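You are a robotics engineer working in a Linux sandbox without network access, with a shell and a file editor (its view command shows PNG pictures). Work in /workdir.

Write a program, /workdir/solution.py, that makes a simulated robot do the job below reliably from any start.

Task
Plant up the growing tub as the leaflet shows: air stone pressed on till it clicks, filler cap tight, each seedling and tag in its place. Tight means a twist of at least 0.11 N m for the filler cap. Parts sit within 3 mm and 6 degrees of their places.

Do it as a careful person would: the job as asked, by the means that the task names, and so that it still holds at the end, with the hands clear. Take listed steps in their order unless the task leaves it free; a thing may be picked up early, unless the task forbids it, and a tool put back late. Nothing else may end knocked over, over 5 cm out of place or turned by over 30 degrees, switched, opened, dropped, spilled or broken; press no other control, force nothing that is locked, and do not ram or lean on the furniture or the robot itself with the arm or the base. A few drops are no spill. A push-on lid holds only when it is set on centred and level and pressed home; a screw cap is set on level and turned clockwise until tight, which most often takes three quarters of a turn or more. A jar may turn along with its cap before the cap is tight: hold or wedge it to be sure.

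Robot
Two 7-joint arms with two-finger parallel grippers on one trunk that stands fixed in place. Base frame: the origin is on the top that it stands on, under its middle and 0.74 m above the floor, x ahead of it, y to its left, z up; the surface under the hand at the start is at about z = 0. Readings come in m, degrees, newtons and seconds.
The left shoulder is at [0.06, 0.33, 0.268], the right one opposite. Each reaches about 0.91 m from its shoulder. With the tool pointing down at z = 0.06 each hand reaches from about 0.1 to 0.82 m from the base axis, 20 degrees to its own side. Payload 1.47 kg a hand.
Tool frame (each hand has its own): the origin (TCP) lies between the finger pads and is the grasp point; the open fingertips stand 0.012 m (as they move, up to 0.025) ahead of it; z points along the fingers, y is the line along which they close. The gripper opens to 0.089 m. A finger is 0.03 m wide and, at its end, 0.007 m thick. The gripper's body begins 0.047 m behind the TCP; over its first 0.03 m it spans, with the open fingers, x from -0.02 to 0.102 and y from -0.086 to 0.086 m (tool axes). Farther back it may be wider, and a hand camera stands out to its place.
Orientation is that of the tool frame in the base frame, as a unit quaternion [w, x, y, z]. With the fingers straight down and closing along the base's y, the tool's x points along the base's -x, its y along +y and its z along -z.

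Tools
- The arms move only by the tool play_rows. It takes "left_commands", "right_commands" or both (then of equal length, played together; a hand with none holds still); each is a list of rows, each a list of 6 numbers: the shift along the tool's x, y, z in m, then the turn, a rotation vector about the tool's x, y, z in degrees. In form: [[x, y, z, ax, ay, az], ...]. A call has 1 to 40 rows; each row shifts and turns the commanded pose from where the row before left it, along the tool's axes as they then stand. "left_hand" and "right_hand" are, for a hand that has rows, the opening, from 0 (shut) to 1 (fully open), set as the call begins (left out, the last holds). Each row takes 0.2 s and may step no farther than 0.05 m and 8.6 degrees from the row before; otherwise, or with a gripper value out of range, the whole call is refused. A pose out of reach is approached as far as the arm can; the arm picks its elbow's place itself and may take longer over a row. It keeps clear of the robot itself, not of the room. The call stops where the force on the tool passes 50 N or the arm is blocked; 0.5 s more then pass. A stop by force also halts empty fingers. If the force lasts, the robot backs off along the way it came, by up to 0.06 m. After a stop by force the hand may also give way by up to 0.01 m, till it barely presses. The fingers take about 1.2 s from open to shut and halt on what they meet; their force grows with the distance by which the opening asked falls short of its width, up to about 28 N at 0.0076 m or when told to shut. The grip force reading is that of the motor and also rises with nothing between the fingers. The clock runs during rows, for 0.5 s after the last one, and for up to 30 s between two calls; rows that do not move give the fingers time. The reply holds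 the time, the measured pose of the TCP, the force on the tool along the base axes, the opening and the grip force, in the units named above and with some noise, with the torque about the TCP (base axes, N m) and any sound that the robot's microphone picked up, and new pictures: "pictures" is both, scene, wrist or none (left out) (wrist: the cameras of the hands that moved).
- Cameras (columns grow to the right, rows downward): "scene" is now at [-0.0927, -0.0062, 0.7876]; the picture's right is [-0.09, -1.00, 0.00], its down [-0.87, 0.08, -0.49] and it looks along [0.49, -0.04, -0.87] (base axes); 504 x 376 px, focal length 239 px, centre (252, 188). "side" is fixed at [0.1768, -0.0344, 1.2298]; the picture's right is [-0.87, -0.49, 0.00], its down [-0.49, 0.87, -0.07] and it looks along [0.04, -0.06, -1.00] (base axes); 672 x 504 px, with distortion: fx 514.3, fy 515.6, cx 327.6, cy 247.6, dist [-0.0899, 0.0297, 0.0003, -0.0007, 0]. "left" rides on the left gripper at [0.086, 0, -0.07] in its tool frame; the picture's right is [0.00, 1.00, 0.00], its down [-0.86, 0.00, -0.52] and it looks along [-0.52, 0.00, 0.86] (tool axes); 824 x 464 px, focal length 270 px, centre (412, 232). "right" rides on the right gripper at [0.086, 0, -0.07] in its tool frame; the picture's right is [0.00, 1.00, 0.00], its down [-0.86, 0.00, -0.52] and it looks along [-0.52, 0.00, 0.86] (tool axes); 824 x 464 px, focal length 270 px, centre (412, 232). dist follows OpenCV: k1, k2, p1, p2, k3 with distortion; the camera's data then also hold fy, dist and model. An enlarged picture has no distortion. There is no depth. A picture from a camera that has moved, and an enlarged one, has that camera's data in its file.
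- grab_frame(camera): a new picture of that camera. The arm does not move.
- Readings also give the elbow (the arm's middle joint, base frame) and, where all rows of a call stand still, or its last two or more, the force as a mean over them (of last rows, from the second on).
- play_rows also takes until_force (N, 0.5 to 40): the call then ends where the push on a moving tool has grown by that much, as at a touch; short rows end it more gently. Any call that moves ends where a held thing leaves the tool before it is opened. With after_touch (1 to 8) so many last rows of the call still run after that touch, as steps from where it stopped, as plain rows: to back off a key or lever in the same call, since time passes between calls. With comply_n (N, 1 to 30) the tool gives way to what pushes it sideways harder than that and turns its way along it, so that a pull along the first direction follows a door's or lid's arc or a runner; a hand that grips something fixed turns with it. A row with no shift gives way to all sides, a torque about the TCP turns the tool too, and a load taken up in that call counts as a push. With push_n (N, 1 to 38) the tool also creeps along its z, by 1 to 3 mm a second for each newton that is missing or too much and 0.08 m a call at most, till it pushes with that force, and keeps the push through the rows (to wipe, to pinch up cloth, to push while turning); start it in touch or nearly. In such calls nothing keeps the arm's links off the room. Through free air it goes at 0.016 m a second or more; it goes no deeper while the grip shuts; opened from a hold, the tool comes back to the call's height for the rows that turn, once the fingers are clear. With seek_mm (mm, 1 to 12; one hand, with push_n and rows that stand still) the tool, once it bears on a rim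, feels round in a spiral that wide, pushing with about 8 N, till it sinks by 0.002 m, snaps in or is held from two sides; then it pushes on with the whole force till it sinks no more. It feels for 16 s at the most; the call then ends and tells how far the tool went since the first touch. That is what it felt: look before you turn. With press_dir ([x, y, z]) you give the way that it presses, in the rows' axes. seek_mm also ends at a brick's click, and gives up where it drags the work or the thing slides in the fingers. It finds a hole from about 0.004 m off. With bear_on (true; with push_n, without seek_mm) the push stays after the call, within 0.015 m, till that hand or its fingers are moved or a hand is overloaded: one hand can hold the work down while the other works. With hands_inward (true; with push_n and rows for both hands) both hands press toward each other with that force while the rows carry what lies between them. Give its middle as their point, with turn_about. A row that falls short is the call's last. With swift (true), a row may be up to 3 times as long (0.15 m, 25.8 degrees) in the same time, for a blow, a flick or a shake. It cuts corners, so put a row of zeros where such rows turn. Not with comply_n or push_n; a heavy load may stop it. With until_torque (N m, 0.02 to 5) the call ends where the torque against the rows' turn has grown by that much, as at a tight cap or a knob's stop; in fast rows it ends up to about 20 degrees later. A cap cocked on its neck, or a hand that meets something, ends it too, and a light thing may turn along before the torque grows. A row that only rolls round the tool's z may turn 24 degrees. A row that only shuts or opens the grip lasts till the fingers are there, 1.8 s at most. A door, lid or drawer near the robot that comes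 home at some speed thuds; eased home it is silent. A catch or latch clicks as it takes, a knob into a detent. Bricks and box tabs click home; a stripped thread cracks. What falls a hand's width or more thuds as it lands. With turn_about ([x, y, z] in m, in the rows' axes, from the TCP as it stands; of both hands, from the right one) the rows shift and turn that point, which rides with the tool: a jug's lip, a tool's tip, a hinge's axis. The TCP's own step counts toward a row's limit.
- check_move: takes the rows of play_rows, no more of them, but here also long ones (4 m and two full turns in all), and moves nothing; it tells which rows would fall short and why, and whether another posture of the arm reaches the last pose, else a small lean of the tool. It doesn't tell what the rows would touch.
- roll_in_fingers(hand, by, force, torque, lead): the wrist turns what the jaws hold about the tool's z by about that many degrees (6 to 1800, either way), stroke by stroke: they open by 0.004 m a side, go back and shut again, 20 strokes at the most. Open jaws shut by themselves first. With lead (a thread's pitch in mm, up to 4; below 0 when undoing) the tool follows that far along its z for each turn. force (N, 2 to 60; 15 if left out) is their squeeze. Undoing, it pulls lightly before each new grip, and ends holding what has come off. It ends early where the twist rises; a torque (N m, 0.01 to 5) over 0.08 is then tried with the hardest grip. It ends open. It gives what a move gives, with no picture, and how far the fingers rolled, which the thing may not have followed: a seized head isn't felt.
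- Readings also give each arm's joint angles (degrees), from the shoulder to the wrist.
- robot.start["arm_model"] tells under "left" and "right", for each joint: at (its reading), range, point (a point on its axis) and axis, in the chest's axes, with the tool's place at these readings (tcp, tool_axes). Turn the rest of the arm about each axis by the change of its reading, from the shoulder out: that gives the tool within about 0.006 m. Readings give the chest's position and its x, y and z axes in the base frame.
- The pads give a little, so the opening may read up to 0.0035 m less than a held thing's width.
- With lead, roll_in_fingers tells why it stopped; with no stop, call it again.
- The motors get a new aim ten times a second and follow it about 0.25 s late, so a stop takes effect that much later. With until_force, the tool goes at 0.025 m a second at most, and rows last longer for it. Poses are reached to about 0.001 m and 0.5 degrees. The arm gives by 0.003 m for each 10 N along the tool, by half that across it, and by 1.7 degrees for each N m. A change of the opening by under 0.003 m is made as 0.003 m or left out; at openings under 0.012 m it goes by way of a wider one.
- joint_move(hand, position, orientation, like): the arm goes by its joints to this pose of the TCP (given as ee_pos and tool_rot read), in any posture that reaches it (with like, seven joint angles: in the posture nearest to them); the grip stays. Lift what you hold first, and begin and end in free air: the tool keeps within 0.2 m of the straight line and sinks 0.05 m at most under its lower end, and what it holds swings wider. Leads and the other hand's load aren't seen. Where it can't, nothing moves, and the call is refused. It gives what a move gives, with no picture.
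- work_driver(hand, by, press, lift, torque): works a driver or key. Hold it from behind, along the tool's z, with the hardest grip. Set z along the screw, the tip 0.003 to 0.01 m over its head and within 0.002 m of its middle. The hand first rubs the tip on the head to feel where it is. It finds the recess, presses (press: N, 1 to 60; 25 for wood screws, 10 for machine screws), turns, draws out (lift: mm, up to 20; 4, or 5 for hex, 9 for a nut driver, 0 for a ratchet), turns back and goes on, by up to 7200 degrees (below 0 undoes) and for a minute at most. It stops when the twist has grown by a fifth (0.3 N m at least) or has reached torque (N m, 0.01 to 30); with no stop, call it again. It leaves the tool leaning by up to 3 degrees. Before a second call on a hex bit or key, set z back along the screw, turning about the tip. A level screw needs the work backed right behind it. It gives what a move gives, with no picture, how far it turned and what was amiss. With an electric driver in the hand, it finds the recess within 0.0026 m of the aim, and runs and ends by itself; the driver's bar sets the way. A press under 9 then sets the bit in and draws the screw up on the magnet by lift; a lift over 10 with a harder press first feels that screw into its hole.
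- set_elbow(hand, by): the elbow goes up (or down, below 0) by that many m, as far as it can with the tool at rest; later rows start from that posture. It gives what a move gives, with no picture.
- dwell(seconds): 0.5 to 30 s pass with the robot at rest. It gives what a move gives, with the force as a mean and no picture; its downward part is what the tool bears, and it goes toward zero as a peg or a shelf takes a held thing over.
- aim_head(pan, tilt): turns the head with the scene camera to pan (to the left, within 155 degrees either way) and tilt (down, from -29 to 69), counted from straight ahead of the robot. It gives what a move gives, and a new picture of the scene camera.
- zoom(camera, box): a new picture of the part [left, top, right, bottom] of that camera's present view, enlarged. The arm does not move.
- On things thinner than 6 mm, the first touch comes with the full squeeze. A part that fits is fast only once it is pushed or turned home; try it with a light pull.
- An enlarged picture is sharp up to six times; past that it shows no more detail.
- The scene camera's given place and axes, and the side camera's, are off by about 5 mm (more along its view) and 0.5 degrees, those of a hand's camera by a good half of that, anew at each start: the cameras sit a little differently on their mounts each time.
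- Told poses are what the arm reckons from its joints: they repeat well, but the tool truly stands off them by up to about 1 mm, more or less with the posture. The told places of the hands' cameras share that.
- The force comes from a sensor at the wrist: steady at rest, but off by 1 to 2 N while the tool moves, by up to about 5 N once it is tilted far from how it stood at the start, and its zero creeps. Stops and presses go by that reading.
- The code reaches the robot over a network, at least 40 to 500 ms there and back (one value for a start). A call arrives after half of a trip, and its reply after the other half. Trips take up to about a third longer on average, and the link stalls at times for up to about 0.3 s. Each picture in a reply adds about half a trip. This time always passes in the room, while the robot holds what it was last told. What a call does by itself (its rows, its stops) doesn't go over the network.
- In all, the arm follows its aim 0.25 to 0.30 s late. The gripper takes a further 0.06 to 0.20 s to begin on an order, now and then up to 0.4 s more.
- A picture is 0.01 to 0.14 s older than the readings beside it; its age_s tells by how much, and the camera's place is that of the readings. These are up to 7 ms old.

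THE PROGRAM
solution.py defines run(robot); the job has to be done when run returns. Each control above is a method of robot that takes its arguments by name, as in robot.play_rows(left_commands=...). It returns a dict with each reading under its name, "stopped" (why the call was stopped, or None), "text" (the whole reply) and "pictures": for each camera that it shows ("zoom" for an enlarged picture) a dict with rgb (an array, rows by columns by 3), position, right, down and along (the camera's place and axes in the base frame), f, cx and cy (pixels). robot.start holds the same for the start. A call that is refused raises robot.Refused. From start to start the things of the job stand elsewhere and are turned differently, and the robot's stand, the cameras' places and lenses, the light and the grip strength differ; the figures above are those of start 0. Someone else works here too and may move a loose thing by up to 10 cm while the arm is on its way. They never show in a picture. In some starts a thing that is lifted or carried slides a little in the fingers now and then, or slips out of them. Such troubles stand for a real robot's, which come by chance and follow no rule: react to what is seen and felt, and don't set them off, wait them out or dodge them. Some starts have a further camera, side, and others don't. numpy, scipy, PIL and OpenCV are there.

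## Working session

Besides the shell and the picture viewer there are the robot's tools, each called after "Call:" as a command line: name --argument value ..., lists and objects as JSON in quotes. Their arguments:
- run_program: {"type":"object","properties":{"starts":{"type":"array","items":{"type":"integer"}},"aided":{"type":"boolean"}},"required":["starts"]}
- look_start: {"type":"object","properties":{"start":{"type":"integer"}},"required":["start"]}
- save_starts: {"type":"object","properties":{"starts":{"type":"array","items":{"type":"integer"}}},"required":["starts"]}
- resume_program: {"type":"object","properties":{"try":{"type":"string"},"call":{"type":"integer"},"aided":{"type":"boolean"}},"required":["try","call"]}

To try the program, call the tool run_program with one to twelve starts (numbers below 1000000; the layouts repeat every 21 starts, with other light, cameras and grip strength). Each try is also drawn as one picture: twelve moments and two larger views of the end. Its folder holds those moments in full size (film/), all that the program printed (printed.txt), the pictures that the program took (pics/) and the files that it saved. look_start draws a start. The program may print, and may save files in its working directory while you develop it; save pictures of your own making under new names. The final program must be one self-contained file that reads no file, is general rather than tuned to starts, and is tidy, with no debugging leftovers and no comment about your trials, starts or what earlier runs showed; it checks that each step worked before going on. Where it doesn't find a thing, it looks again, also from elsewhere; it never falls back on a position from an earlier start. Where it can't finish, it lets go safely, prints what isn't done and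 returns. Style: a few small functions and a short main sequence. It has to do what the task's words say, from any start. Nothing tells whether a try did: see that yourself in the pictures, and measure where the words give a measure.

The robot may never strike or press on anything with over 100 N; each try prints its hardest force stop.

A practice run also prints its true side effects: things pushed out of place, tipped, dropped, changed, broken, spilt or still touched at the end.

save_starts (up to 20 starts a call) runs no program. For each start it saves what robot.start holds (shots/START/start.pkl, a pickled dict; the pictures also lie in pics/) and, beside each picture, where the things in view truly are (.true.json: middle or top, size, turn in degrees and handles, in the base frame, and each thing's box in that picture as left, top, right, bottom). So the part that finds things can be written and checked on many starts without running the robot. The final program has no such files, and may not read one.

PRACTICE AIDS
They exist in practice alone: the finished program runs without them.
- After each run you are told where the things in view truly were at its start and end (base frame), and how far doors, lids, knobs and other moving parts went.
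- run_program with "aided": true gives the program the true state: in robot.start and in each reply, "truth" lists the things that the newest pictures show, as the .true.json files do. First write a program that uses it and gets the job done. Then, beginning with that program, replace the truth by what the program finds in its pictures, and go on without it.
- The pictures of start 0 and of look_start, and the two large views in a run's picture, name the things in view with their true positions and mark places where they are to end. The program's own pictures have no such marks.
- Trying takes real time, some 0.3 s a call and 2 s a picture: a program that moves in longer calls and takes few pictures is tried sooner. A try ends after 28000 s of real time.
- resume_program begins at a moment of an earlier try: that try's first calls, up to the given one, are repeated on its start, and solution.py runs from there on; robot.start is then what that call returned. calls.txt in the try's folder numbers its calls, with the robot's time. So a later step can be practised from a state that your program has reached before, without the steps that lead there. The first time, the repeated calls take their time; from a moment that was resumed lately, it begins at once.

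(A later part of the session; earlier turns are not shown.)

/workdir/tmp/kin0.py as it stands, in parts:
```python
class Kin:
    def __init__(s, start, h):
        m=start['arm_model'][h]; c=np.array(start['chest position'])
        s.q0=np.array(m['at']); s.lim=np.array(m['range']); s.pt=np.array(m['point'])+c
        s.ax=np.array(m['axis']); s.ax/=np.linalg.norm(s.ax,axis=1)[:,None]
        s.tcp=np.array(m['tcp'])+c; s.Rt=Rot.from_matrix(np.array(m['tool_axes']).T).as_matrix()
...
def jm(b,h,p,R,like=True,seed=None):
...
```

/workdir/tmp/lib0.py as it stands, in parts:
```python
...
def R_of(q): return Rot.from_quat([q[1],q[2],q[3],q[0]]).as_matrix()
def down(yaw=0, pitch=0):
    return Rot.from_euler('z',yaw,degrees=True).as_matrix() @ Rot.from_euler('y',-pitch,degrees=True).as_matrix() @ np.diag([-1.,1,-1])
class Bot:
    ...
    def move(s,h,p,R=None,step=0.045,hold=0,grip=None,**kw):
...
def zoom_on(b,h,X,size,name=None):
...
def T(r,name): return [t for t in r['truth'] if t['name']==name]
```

View /workdir/tmp/m.png

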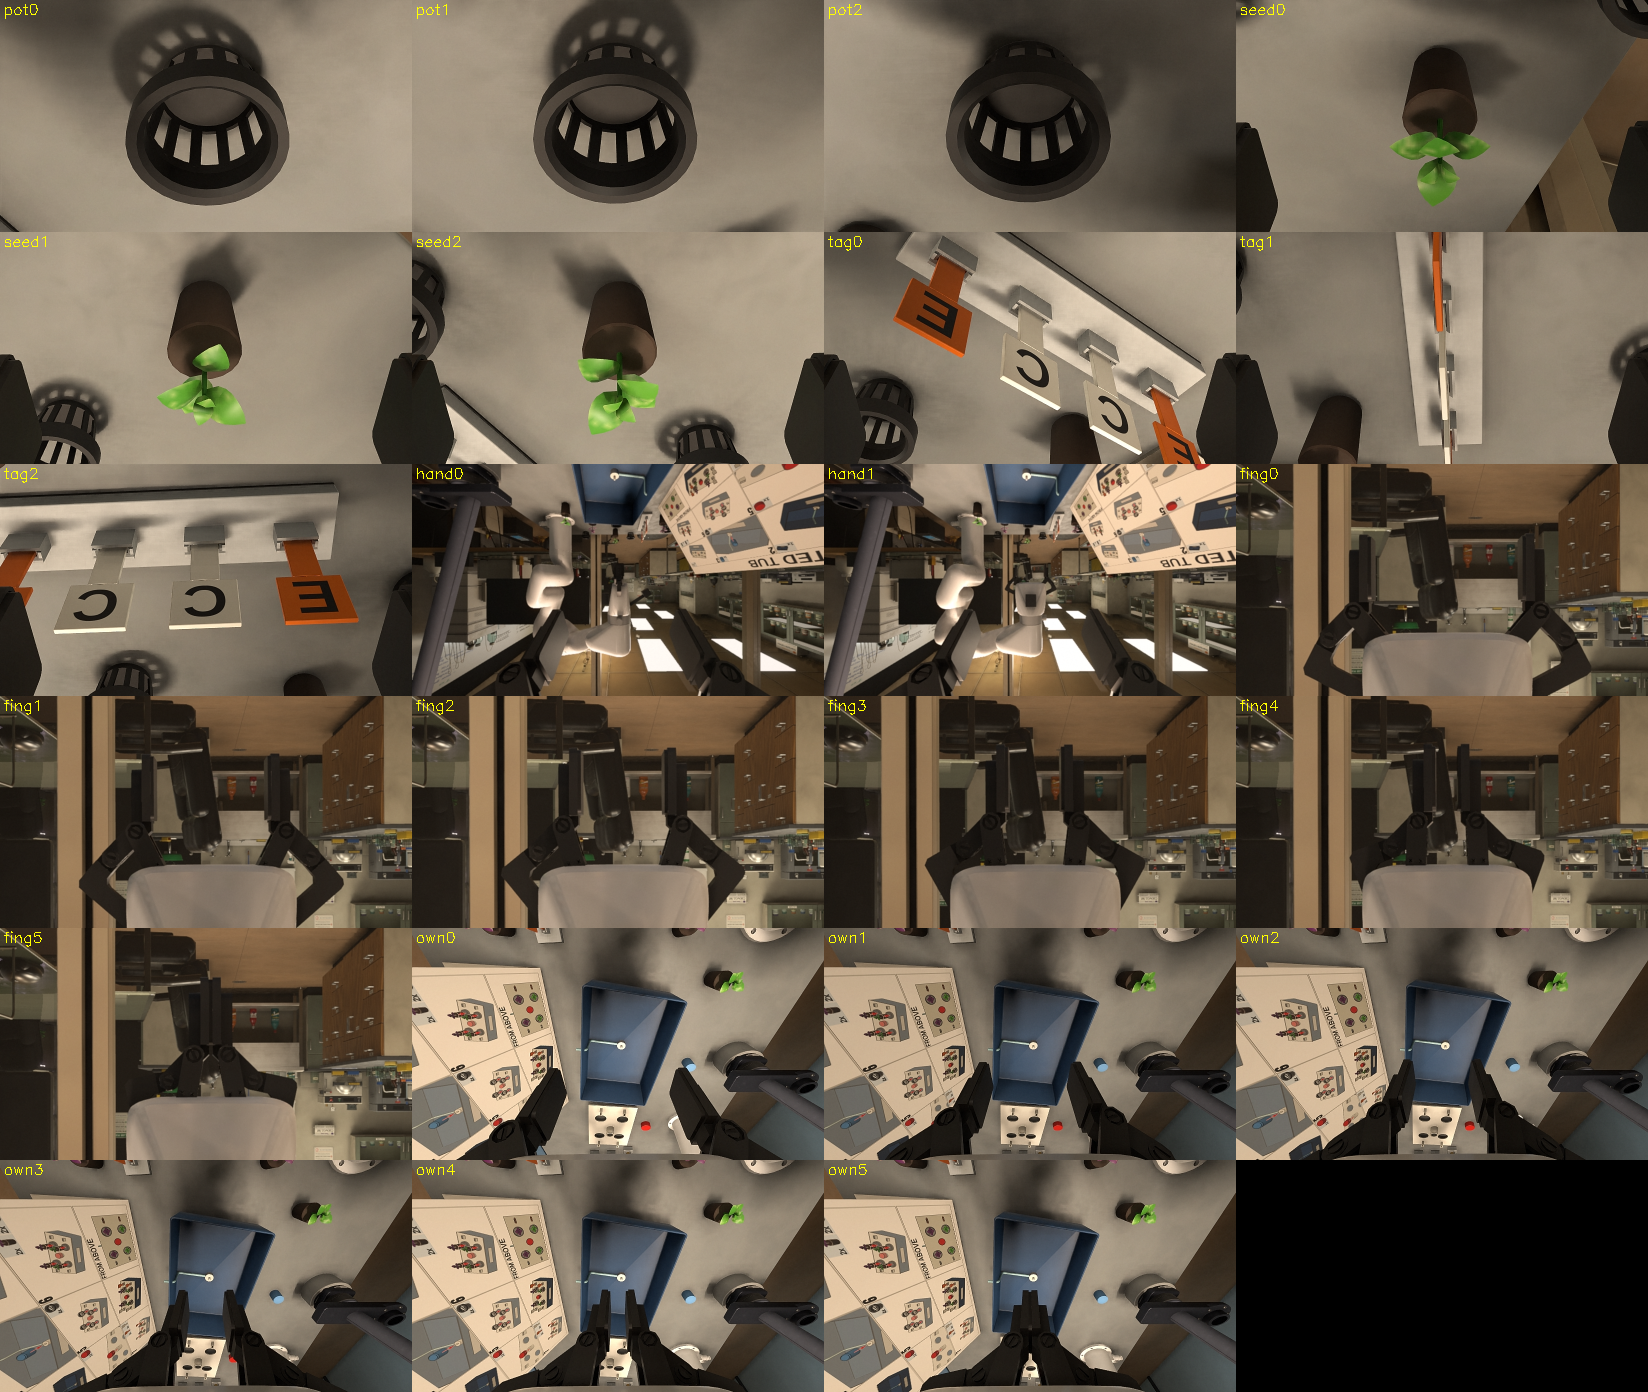

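```bash
cd /workdir; cat > tmp/fit0.py <<'E'
import numpy as np, cv2, pickle
from PIL import Image
from scipy.spatial.transform import Rotation as Rot
from scipy.optimize import least_squares
def ring(r,z,x=0,y=0,n=48):
    a=np.linspace(0,2*np.pi,n,endpoint=False); return np.c_[x+r*np.cos(a),y+r*np.sin(a),np.full(n,z)]
def rect(a,b,z,x=0,y=0): return np.array([[x+i*a,y+j*b,z] for i,j in((1,1),(-1,1),(-1,-1),(1,-1))])
def place(P,x,y,yaw,z=0): return P@Rot.from_euler('z',yaw,degrees=True).as_matrix().T+[x,y,z]
def camof(v,mount):
    A=np.array([v['right'],v['down'],v['along']])
    return v['position']+mount[:3]@A*1e-3, Rot.from_rotvec(np.radians(mount[3:])).as_matrix()@A
def project(v,X,mount=np.zeros(6)):
    c,A=camof(v,mount); d=(X-c)@A.T
    return d[...,:2]/d[...,2:]*v['f']+[v['cx'],v['cy']]-PIX
PIX=0.5
def backproj(v,uv,z,mount=np.zeros(6)):
    c,A=camof(v,mount); d=np.r_[(np.array(uv)+PIX-[v['cx'],v['cy']])/v['f'],1]@A
    return c+d*(z-c[2])/d[2]
def feat(v,kind):
    L=np.log(cv2.GaussianBlur(v['rgb'].astype(np.float32),(0,0),0.8)+8); I=cv2.GaussianBlur(v['rgb'].astype(np.float32),(0,0),0.8)/128
    return {'lum':I.mean(2),'blue':L[...,2]-L[...,0],'red':L[...,0]-L[...,1]}[kind]
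def edges(v,F,P,sign,mount,reach,step=6):
    uv=project(v,P,mount); h=cv2.convexHull(uv.astype(np.float32),returnPoints=False)[:,0]
    I,J,Tt=[],[],[]
    for i,j in zip(h,np.roll(h,-1)):
        n=max(1,min(40,int(np.linalg.norm(uv[j]-uv[i])/step)))
        for t in (np.arange(n)+.5)/n: I.append(i);J.append(j);Tt.append(t)
    I,J,Tt=np.array(I),np.array(J),np.array(Tt)[:,None]
    p=project(v,P[I]*(1-Tt)+P[J]*Tt,mount); d=uv[J]-uv[I]; nrm=np.c_[d[:,1],-d[:,0]]/np.linalg.norm(d,axis=1)[:,None]
    s=np.arange(-reach-1,reach+1.1,.5); g=(p[:,None]+s[:,None]*nrm[:,None]).astype(np.float32)
    prof=cv2.remap(F,g[...,0],g[...,1],cv2.INTER_LINEAR,borderMode=cv2.BORDER_CONSTANT,borderValue=np.nan)
    ok=np.isfinite(prof).all(1); prof=np.nan_to_num(prof)
    gr=(prof[:,:-4]-prof[:,4:]); gr=np.abs(gr) if sign==0 else sign*gr
    k=np.clip(gr.argmax(1),1,gr.shape[1]-2); a,b,c=(gr[np.arange(len(k)),k+o] for o in(-1,0,1))
    off=s[k+2]+.5*np.clip(.5*(a-c)/np.minimum(a-2*b+c,-1e-9),-1,1); ok&=b>0.04
    return I[ok],J[ok],Tt[ok],(p+off[:,None]*nrm)[ok],nrm[ok]
def bundle(items,par,free,reaches=(20,10,5,3,3),draw=None):
    # items: (view, function(par)->list of (P,kind,sign))
    par=dict(par); keys=list(free)
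    mount=lambda p,v:np.array([p.get(v['hand'][0]+k,0) for k in('x','y','z','a','b','c')])
    for reach in reaches:
        obs=[[edges(v,feat(v,kind),P,sign,mount(par,v),reach) for P,kind,sign in fn(par)] for v,fn in items]
        def res(x,split=False):
            p=dict(par,**dict(zip(keys,x))); out=[]
            for (v,fn),ob in zip(items,obs):
                for (P,_,_),(I,J,Tt,q,n) in zip(fn(p),ob):
                    out.append(((project(v,P[I]*(1-Tt)+P[J]*Tt,mount(p,v))-q)*n).sum(1))
            return out if split else np.concatenate(out)
        sol=least_squares(res,[par.get(k,0) for k in keys],loss='cauchy',f_scale=max(.7,reach/5),x_scale='jac')
        par.update(zip(keys,sol.x))
    r=res(sol.x); print('median px',np.median(np.abs(r)).round(2),'n',len(r))
    if draw:
        ims=[]
        for (v,fn),ob in zip(items,obs):
            im=v['rgb'].copy()
            for (P,_,_),o in zip(fn(par),ob):
                cv2.polylines(im,[(cv2.convexHull(project(v,P,mount(par,v)).astype(np.float32))*16).astype(np.int32)],True,(0,255,0),1,cv2.LINE_AA,4)
                for q in o[3]: cv2.circle(im,(int(q[0]),int(q[1])),1,(255,0,0),-1)
            ims.append(cv2.resize(im,None,fx=draw,fy=draw,interpolation=cv2.INTER_AREA))
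        cols=int(2/draw)
        while len(ims)%cols: ims.append(np.zeros_like(ims[0]))
        Image.fromarray(np.vstack([np.hstack(ims[i:i+cols]) for i in range(0,len(ims),cols)])).save('/workdir/tmp/m.png')
    return par
def ortho(v,c,yaw,z,half,px,mount=np.zeros(6)):
    g=np.stack(np.meshgrid(np.arange(-half[0],half[0],px),np.arange(-half[1],half[1],px)),-1)
    uv=project(v,place(np.dstack([g,np.zeros(g.shape[:2])]),c[0],c[1],yaw,z),mount).astype(np.float32)
    return cv2.remap(v['rgb'],uv[...,0],uv[...,1],cv2.INTER_LINEAR)
E
cat > tmp/g1.py <<'E'
import sys; sys.path.insert(0,'tmp')
from fit0 import *
S=pickle.load(open('runs/006_start0/shots.pkl','rb'))
def lid(p):
    pl=lambda P:place(P,p['X'],p['Y'],p['yaw'])
    return [(pl(rect(p['A'],p['B'],p['zp'])),'lum',1)]+[(pl(ring(p['hr'],p['zp'],i*p['hx'],j*p['hy'])),'lum',-1) for i in(1,-1) for j in(1,-1)]+neck(p)
def neck(p): return [(place(ring(p['nr'],p['zn']),p['X'],p['Y'],0),'lum',-1)]
par=dict(X=.361,Y=.358,yaw=-96,A=.145,B=.09,zp=.012,hr=.022,hx=.065,hy=.045,nr=.012,zn=.04)
items=[(v,lid) for v in S['lid']]
par=bundle(items,par,['X','Y','yaw','zp','hr','hx','hy','lx','ly','lz','la','lb','lc'],reaches=(25,15,8,4))
items+=[(v,neck) for v in S['neck']]
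par=bundle(items,par,['X','Y','yaw','A','B','zp','hr','hx','hy','nr','lx','ly','lz','la','lb','lc'],reaches=(12,6,3,3),draw=.5)
print({k:round(float(v),5) for k,v in par.items()})
pickle.dump(par,open('tmp/par_l.pkl','wb'))
E
python3 tmp/g1.py
```

```text
median px 0.18 n 1472
median px 0.18 n 1491
{'X': 0.36155, 'Y': 0.3585, 'yaw': -126.40878, 'A': 0.14572, 'B': 0.09046, 'zp': 0.01332, 'hr': 0.02243, 'hx': 0.06626, 'hy': 0.04316, 'nr': 0.01167, 'zn': 0.04, 'lx': 44.14195, 'ly': 6.91453, 'lz': 6.11744, 'la': -0.18059, 'lb': 15.65449, 'lc': -26.24851}
```

View /workdir/tmp/m.png

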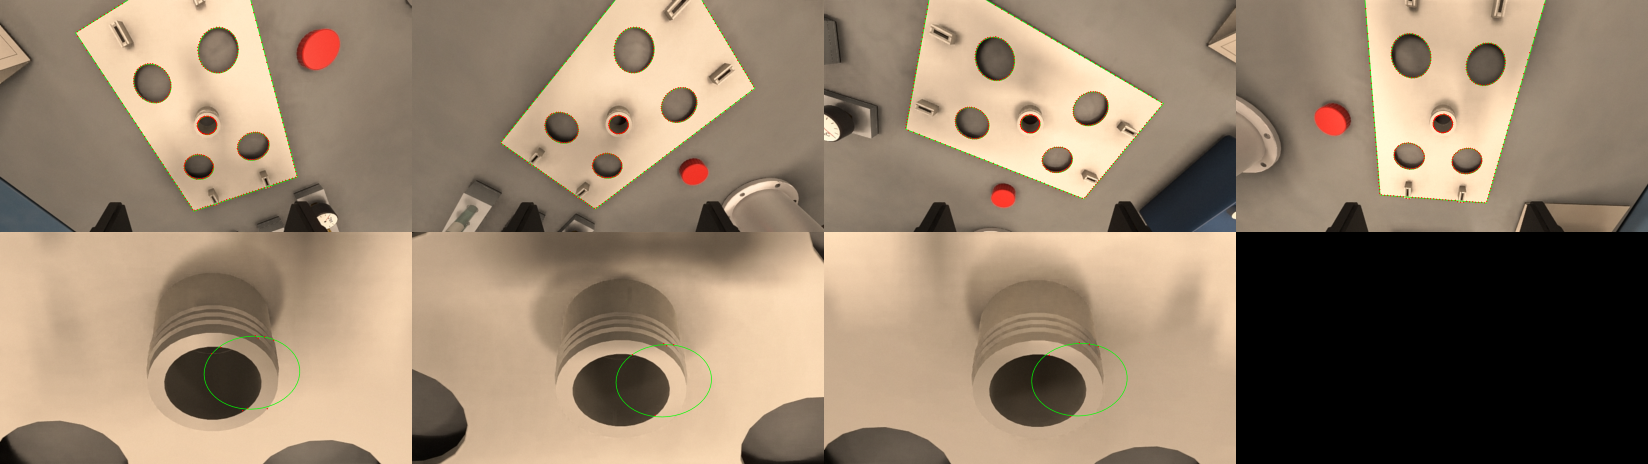

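```bash
cd /workdir; python3 - <<'E'
s=open('tmp/fit0.py').read()
s=s.replace("            return out if split else np.concatenate(out)","            out.append(np.array([p[k]/(3 if k[1] in 'xyz' else .3) for k in keys if len(k)==2 and k[0] in 'lr' and k[1] in 'xyzabc']))\n            return out if split else np.concatenate(out)")
open('tmp/fit0.py','w').write(s)
E
cat > tmp/g1.py <<'E'
import sys; sys.path.insert(0,'tmp')
from fit0 import *
S=pickle.load(open('runs/006_start0/shots.pkl','rb'))
def lid(p):
    pl=lambda P:place(P,p['X'],p['Y'],p['yaw'])
    return [(pl(rect(p['A'],p['B'],p['zp'])),'lum',1)]+[(pl(ring(p['hr'],p['zp'],i*p['hx'],j*p['hy'])),'lum',-1) for i in(1,-1) for j in(1,-1)]+neck(p)
def neck(p): return [(place(ring(p['nr'],p['zn']),p['X'],p['Y'],0),'lum',-1)]
def tub(p): return [(place(np.vstack([rect(p['TA'],p['TB'],p['zt']),rect(p['TA'],p['TB'],0)]),p['TX'],p['TY'],p['Tyaw']),'blue',1)]+boss(p)
def boss(p): return [(place(np.vstack([ring(p['br'],p['zb']),ring(p['br'],p['zb0'])]),p['TX'],p['TY'],0),'blue',-1)]
par=dict(X=.361,Y=.358,yaw=-96,A=.145,B=.09,zp=.012,hr=.022,hx=.066,hy=.043,nr=.012,zn=.04,TA=.145,TB=.09,zt=.085,TX=.320,TY=-.048,Tyaw=-99,br=.01,zb=.018,zb0=.003)
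items=[(v,lid) for v in S['lid']]
par=bundle(items,par,['X','Y','yaw','zp','hr','hx','hy','lx','ly','lz'],reaches=(15,8,4))
items+=[(v,neck) for v in S['neck']]
par=bundle(items,par,['X','Y','yaw','A','B','zp','hr','hx','hy','nr','lx','ly','lz'],reaches=(20,12,6,3))
items2=[(v,tub) for v in S['tub']]+[(v,boss) for v in S['boss']]
par=bundle(items2,par,['TX','TY','Tyaw','br','zb'],reaches=(30,15,8,4))
par=bundle(items+items2,par,['X','Y','yaw','A','B','zp','hr','hx','hy','nr','zn','lx','ly','lz','la','lb','lc','TX','TY','Tyaw','br','zb','zb0','TA','TB'],reaches=(6,3,3),draw=.5)
print({k:round(float(v),5) for k,v in par.items()})
pickle.dump(par,open('tmp/par_l.pkl','wb'))
E
python3 tmp/g1.py
```

```text
median px 0.27 n 1475
median px 0.31 n 1661
median px 1.22 n 703
median px 0.31 n 2382
{'X': 0.36125, 'Y': 0.35863, 'yaw': -96.2683, 'A': 0.14566, 'B': 0.09044, 'zp': 0.01876, 'hr': 0.02242, 'hx': 0.06619, 'hy': 0.04316, 'nr': 0.01186, 'zn': 0.04598, 'TA': 0.14695, 'TB': 0.09082, 'zt': 0.085, 'TX': 0.32049, 'TY': -0.04774, 'Tyaw': -98.9786, 'br': 0.01122, 'zb': 0.02383, 'zb0': 0.01197, 'lx': -0.25769, 'ly': -0.01813, 'lz': -4.37555, 'la': -0.25916, 'lb': 0.1508, 'lc': -0.41159}
```

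View /workdir/tmp/m.png

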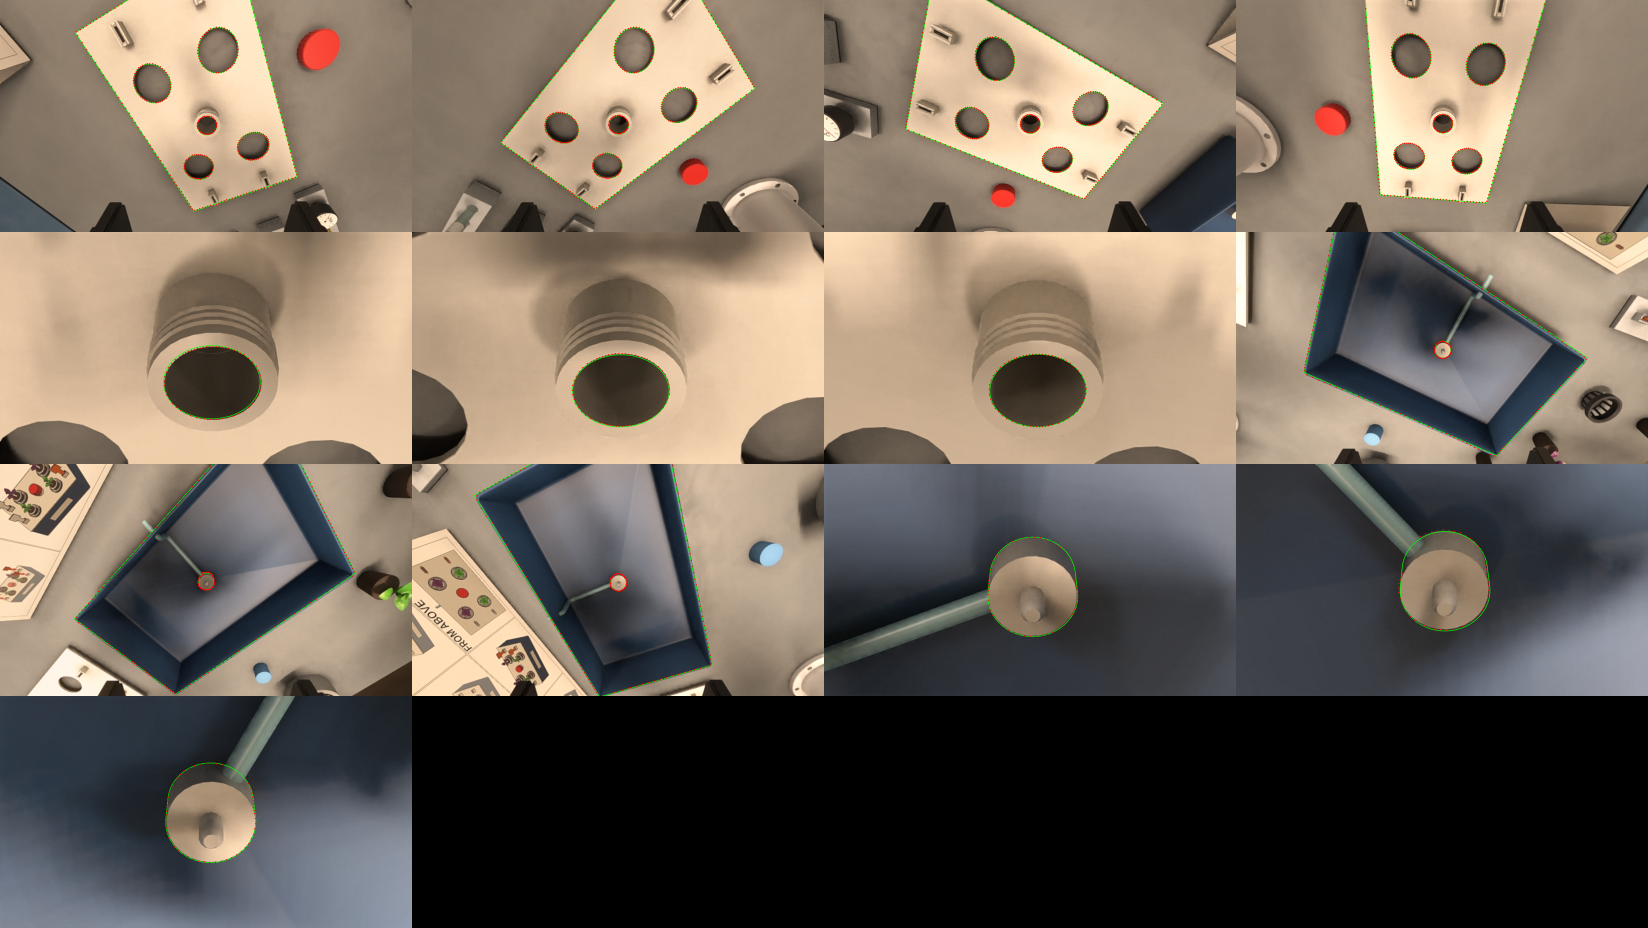

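```bash
cd /workdir; cat >> tmp/g1.py <<'E'
par.update(zn=.04,zp=.0128,zb=.018,zb0=.006,lz=2,hx=.066,hy=.043)
def stone(p): return [(place(np.vstack([ring(p['sr'],p['sz']),ring(p['sr'],0)]),p['SX'],p['SY'],0),'blue',1)]
def cap(p): return [(place(np.vstack([ring(p['cr'],p['cz']),ring(p['cr'],0)]),p['CX'],p['CY'],0),'red',1)]
par.update(sr=.0145,sz=.03,SX=.124,SY=.02,cr=.02,cz=.018,CX=.213,CY=.353)
items3=[(v,stone) for v in S['stone']]+[(v,cap) for v in S['cap']]
par=bundle(items+items2+items3,par,['X','Y','yaw','A','B','zp','hr','nr','lx','ly','lz','la','lb','lc','TX','TY','Tyaw','br','zb','zb0','TA','TB','SX','SY','sr','sz','CX','CY','cr'],reaches=(30,20,12,6,3,3))
print({k:round(float(v),5) for k,v in par.items()})
pickle.dump(par,open('tmp/par_l.pkl','wb'))
m=np.array([par['l'+k] for k in 'xyzabc'])
# slot sections
ims=[]
for z in (0.0128,0.026,0.028):
    row=[]
    for v in S['slot']:
        c=place(np.array([[-.121,.043,0]]),par['X'],par['Y'],par['yaw'])[0]
        im=ortho(v,c,par['yaw'],z,(.02,.02),.0001,m)
        for k in range(0,400,50): im[k,::4]=(255,0,0); im[::4,k]=(255,0,0)
        row.append(im)
    ims.append(np.hstack(row))
Image.fromarray(np.vstack(ims)).save('tmp/m.png')
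E
python3 tmp/g1.py | tail -2
```

```text
median px 0.37 n 2875
{'X': 0.36121, 'Y': 0.35865, 'yaw': -96.23354, 'A': 0.14509, 'B': 0.09009, 'zp': 0.01411, 'hr': 0.02233, 'hx': 0.066, 'hy': 0.043, 'nr': 0.0119, 'zn': 0.04, 'TA': 0.14453, 'TB': 0.08978, 'zt': 0.085, 'TX': 0.32055, 'TY': -0.04778, 'Tyaw': -99.10272, 'br': 0.01118, 'zb': 0.01825, 'zb0': 0.0063, 'lx': -0.20477, 'ly': -3.76853, 'lz': 0.48471, 'la': -0.03004, 'lb': 0.15635, 'lc': -0.36818, 'sr': 0.01453, 'sz': 0.02804, 'SX': 0.12442, 'SY': 0.01954, 'cr': 0.01967, 'cz': 0.018, 'CX': 0.21354, 'CY': 0.35363}
```

View /workdir/tmp/m.png

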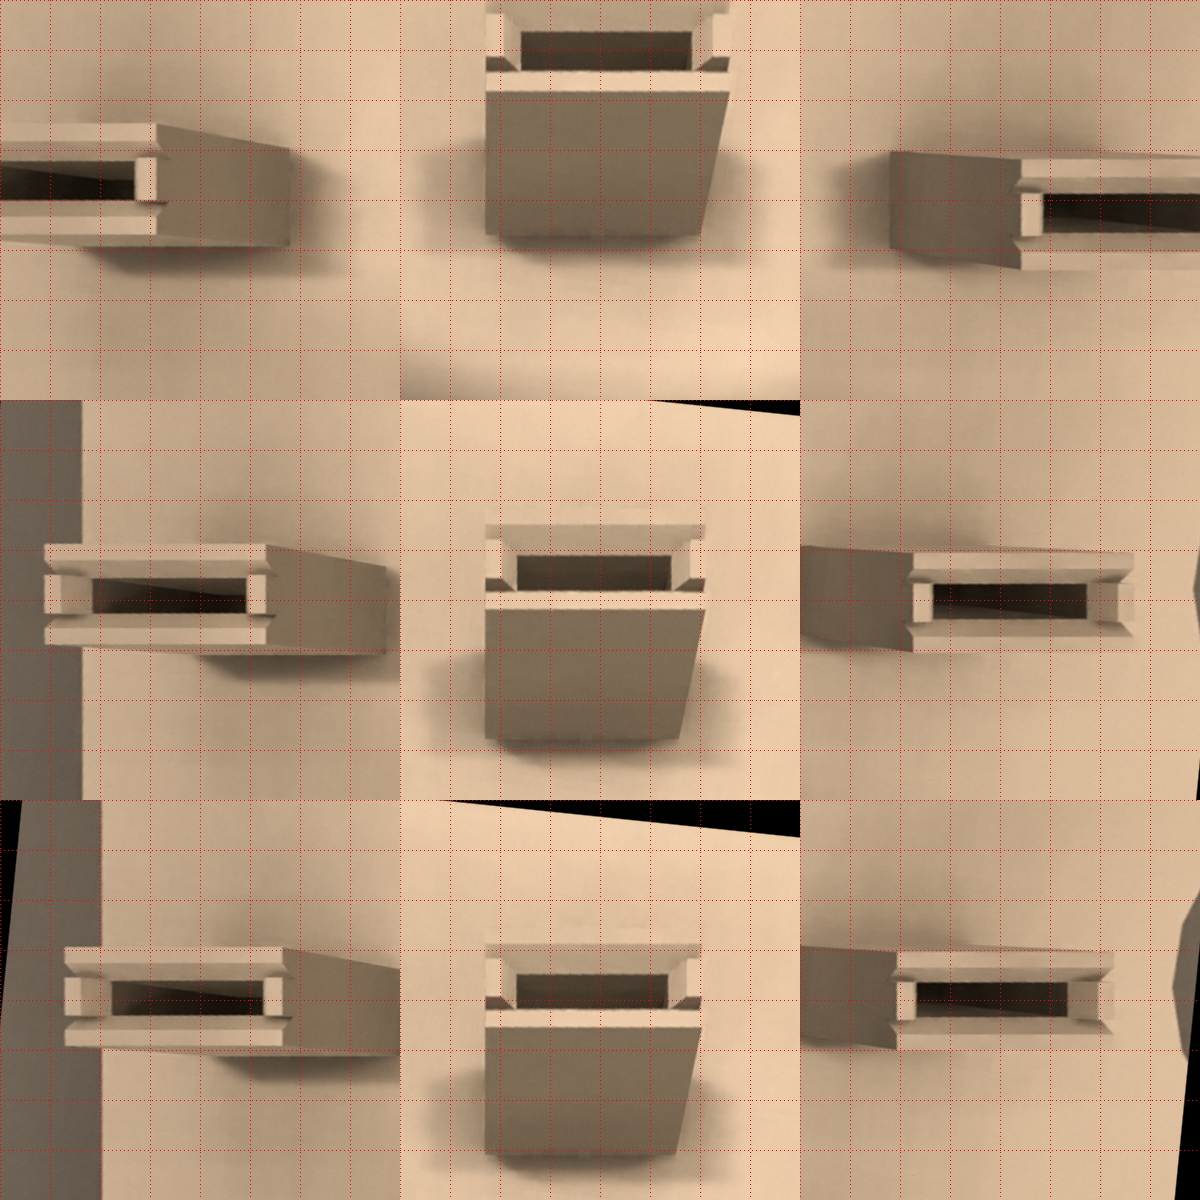

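```bash
cd /workdir; cat > tmp/g2.py <<'E'
import sys; sys.path.insert(0,'tmp')
from fit0 import *
S=pickle.load(open('runs/007_start0/shots.pkl','rb'))
def pot(p): return [(place(np.vstack([ring(p['R1'],.036),ring(p['R1'],p['z1']),ring(p['R0'],0)]),p['PX'],p['PY'],0),'lum',-1)]
def plug(p): return [(place(np.vstack([ring(p['Q1'],p['q1']),ring(p['Q0'],0)]),p['QX'],p['QY'],0),'lum',-1)]
par=dict(R1=.025,z1=.027,R0=.018,PX=.322,PY=-.328,Q1=.0175,q1=.042,Q0=.014,QX=.314,QY=-.457)
items=[(v,pot) for v in S['pot']]+[(v,plug) for v in S['seed']]
par=bundle(items,par,['R1','PX','PY','QX','QY','rx','ry','rz'],reaches=(20,12,6))
par=bundle(items,par,['R1','PX','PY','QX','QY','rx','ry','rz','ra','rb','rc','R0','Q0','Q1','q1','z1'],reaches=(8,6,4,3),draw=.66)
print({k:round(float(v),5) for k,v in par.items()})
m=np.array([par['r'+k] for k in 'xyzabc'])
def section(v,c,yaw,half,z0,z1,px,m):
    s,z=np.meshgrid(np.arange(-half,half,px),np.arange(z1,z0,-px))
    uv=project(v,place(np.dstack([s,0*s,z]),c[0],c[1],yaw),m).astype(np.float32)
    im=cv2.remap(v['rgb'],uv[...,0],uv[...,1],cv2.INTER_LINEAR)
    k=int(round(.01/px))
    im[::k,::4]=(255,0,0); im[::4,::k]=(255,0,0); return im
a=section(S['tag'][2],(.457,-.361),-88,.1,0,.09,.0002,m); b=section(S['tag'][0],(.457,-.361),-88,.1,0,.09,.0002,m)
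o=ortho(S['pot'][0],(par['PX'],par['PY']),0,.036,(.03,.03),.000125,m); o[::40,::4]=(255,0,0); o[::4,::40]=(255,0,0)
o2=ortho(S['seed'][1],(par['QX'],par['QY']),0,par['q1'],(.03,.03),.000125,m); o2[::40,::4]=(255,0,0); o2[::4,::40]=(255,0,0)
ml=pickle.load(open('tmp/par_l.pkl','rb')); ml=np.array([ml['l'+k] for k in 'xyzabc'])
f=[section(v,v['p'],0,.1,.19,.34,.0005,ml) for v in S['fing']]
print([v['gap'] for v in S['fing']])
h=[section(v,v['p'],0,.2,.1,.6,.001,ml)[:450] for v in S['hand']]
W=lambda x:np.pad(x,((0,0),(0,1600-x.shape[1]),(0,0)))
Image.fromarray(np.vstack([W(np.hstack([a,o[:a.shape[0]]])),W(np.hstack([b,o2[:a.shape[0]]]))])).save('tmp/m2.png')
f=[section(v,v['p'],0,.1,.21,.31,.00025,ml) for v in (S['fing'][i] for i in (0,2,3,5))]
Image.fromarray(np.clip(np.vstack([np.hstack(f[:2]),np.hstack(f[2:])])*1.7,0,255).astype(np.uint8)).save('tmp/m3.png')
E
python3 tmp/g2.py | tail -3
```

```text
median px 0.27 n 644
{'R1': 0.02825, 'z1': 0.02562, 'R0': 0.0199, 'PX': 0.32177, 'PY': -0.32799, 'Q1': 0.01874, 'q1': 0.04357, 'Q0': 0.01549, 'QX': 0.31352, 'QY': -0.45665, 'rx': -0.23878, 'ry': 1.43426, 'rz': -12.8397, 'ra': -0.81292, 'rb': -0.17525, 'rc': -0.00468}
[0.0888, 0.0667, 0.0488, 0.0308, 0.0129, 0.0]
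```

View /workdir/tmp/m.png

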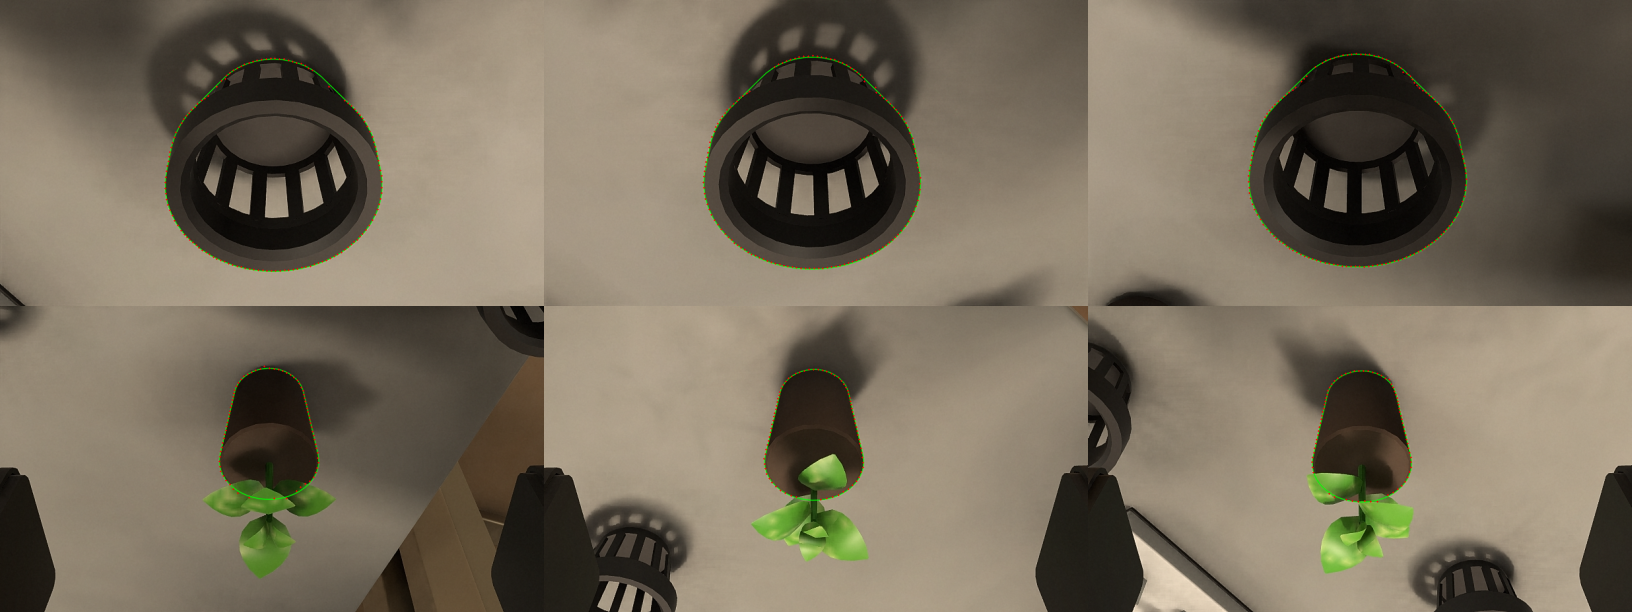

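View /workdir/tmp/m2.png

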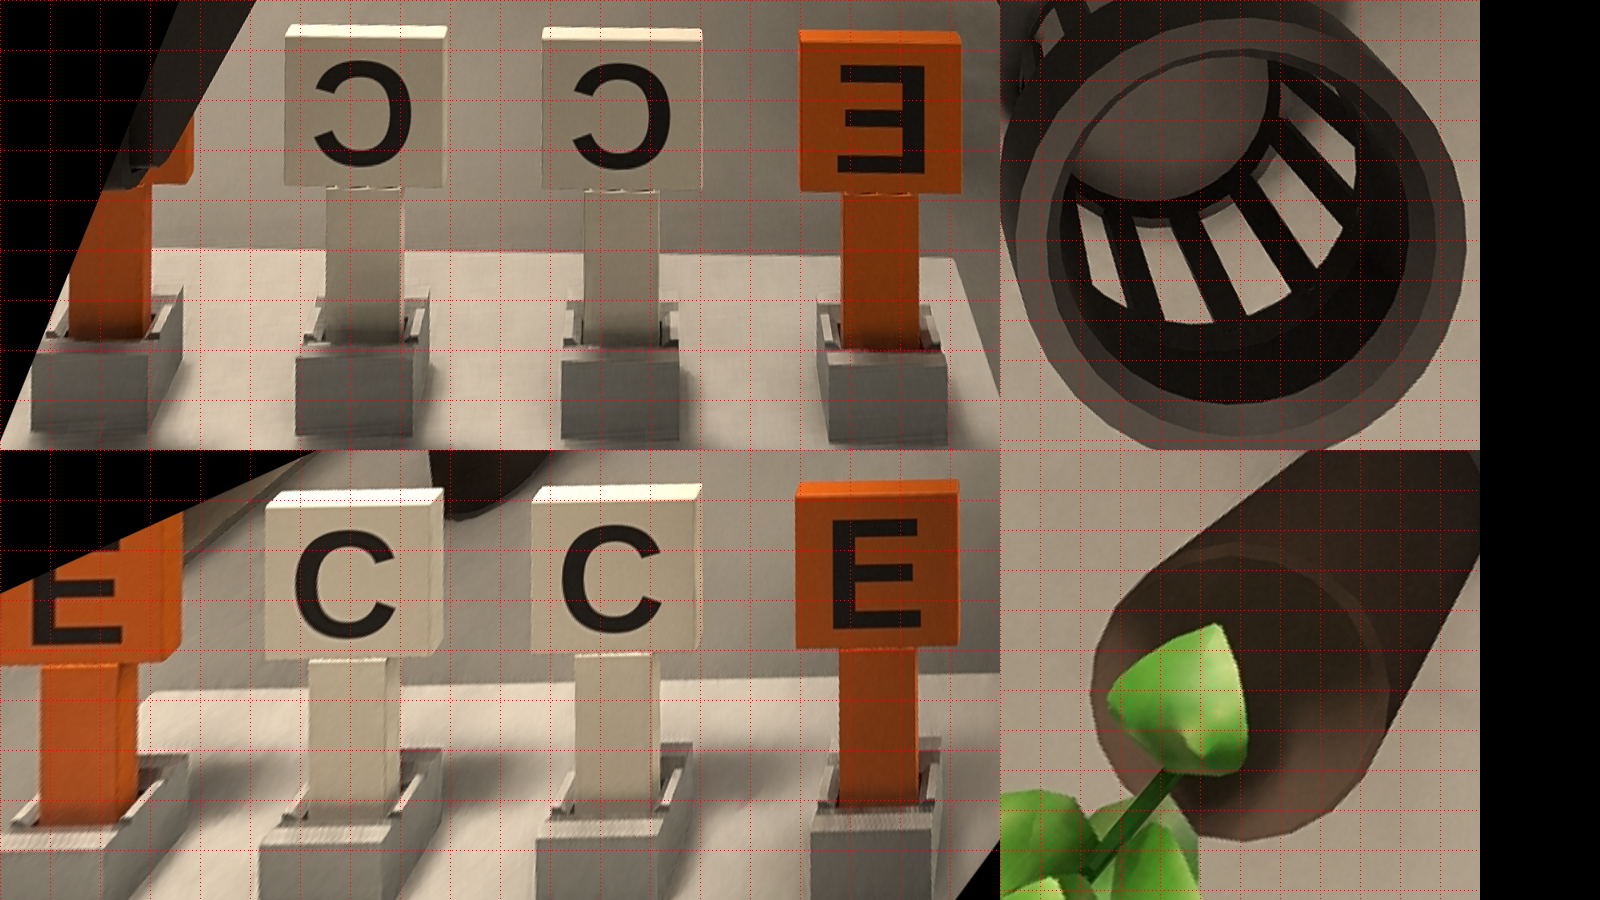

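View /workdir/tmp/m3.png

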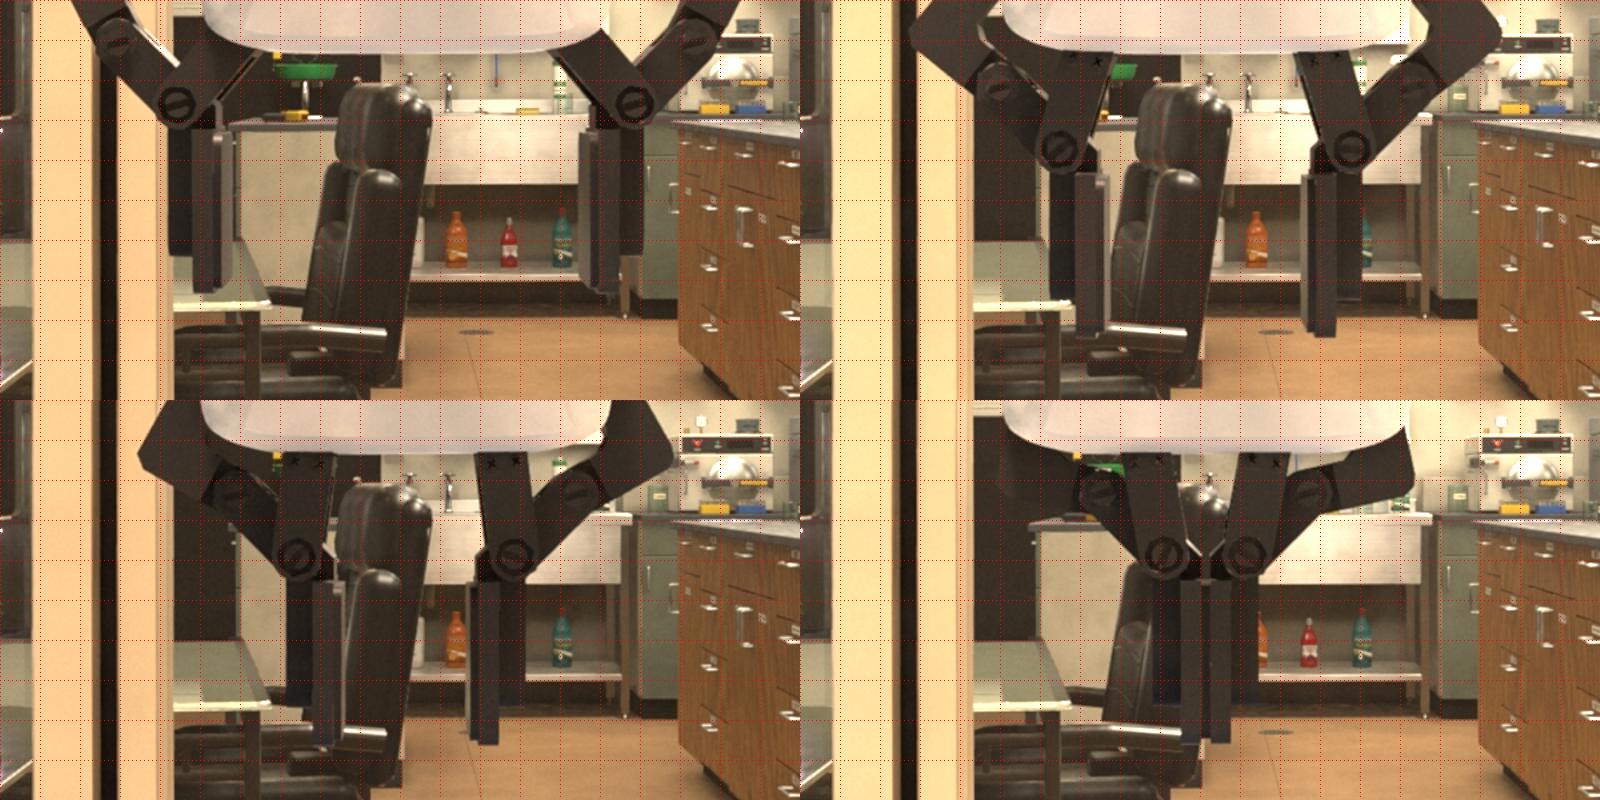

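```bash
cd /workdir; cat >> tmp/kin0.py <<'E'
def short(r,h):
    return f"{h} at {r[h+'_ee_pos']} F {r[h+'_contact_force']} T {r[h+'_ft_torque']} gap {r[h+'_finger_gap']} gf {r[h+'_grip_force']} t {r['t']} stop {r['stopped']} | "+' | '.join(l for l in r['text'].split('\n') if not l.startswith(('left_','right_','t:','chest','head')))
def sync(b,h,r):
    b.last=r; b.p[h]=np.array(r[h+'_ee_pos']); b.R[h]=R_of(r[h+'_tool_rot']); print('  ',short(r,h))
def tr(r,*names):
    for n in names: print('     truth',n,[(t['centre'],t['yaw'],t['tilt']) for t in T(r,n)])
def rows(b,h,rr,grip=None,**kw):
    if grip is not None: kw[h+'_hand']=grip
    r=b.r.play_rows(**{h+'_commands':rr},**kw); sync(b,h,r); return r
Z=[0,0,0,0,0,0]
E
cat tmp/lib0.py tmp/kin0.py > solution.py; cat >> solution.py <<'E'
def run(robot):
    b=Bot(robot); h='left'
    jm(b,'right',[0.06,-0.7,0.35],down(90))
    jm(b,h,[0.124,0.02,0.2],down(90))
    b.move(h,[0.1243,0.0197,0.036],down(90),grip=0.55,hold=1)
    r=rows(b,h,[Z],grip=0); zoom_on(b,h,b.p[h]+[0,0,-.02],0.04,'stone'); tr(r,'air stone')
    b.move(h,[0.124,0.02,0.16],down(90)); r=zoom_on(b,h,b.p[h]+[0,0,-.02],0.04,'stone'); tr(r,'air stone')
    r=jm(b,h,[0.3205,-0.0478,0.18],down(90)); tr(r,'air stone')
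    b.move(h,[0.3205,-0.0478,0.08],down(90),hold=1); r=zoom_on(b,h,b.p[h]+[0,0,-.04],0.05,'stone'); tr(r,'air stone')
    r=rows(b,h,[[0,0,.002,0,0,0]]*20,until_force=3); tr(r,'air stone','growing tub')
    for f in (8,15,22,30):
        r=rows(b,h,[Z]*6,push_n=f); tr(r,'air stone')
        if 'click' in r['text']: break
    r=zoom_on(b,h,b.p[h]+[0,0,-.02],0.04,'stone')
    r=rows(b,h,[[0,0,-.001,0,0,0]]*8,until_force=3); tr(r,'air stone','growing tub')
    r=rows(b,h,[Z],grip=.55)
    b.move(h,[0.3205,-0.0478,0.18],down(90)); r=zoom_on(b,h,[.32,-.048,.03],0.04,'stone'); tr(r,'air stone')
    # lid
    jm(b,h,[0.3612,0.3586,0.18],down(173.75))
    b.move(h,[0.3612,0.3586,0.044],down(173.75),hold=1)
    r=rows(b,h,[Z],grip=0); tr(r,'tub lid'); 
    r=b.move(h,[0.3612,0.3586,0.16],hold=3); print(short(r,h)); r=robot.grab_frame(camera=h);tr(r,'tub lid')
    r=jm(b,h,[0.3205,-0.0478,0.17],down(170.9)); tr(r,'tub lid')
    b.move(h,[0.3205,-0.0478,0.14],down(170.9),hold=2); r=robot.grab_frame(camera=h);tr(r,'tub lid')
    r=rows(b,h,[[0,0,.002,0,0,0]]*20,until_force=4); tr(r,'tub lid','growing tub')
    for f in (8,15):
        r=rows(b,h,[Z]*6,push_n=f); tr(r,'tub lid')
    r=rows(b,h,[Z],grip=.65)
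    b.move(h,[0.3205,-0.0478,0.22]); r=robot.grab_frame(camera=h);tr(r,'tub lid','growing tub')
    # cap
    jm(b,h,[0.25,0.353,0.22],down(180))
    b.move(h,[0.25,0.353,0.03],down(180))
    b.move(h,[0.2135,0.3535,0.03],down(180)); print(b.last['text'])
E
```

```text
(no output)
```

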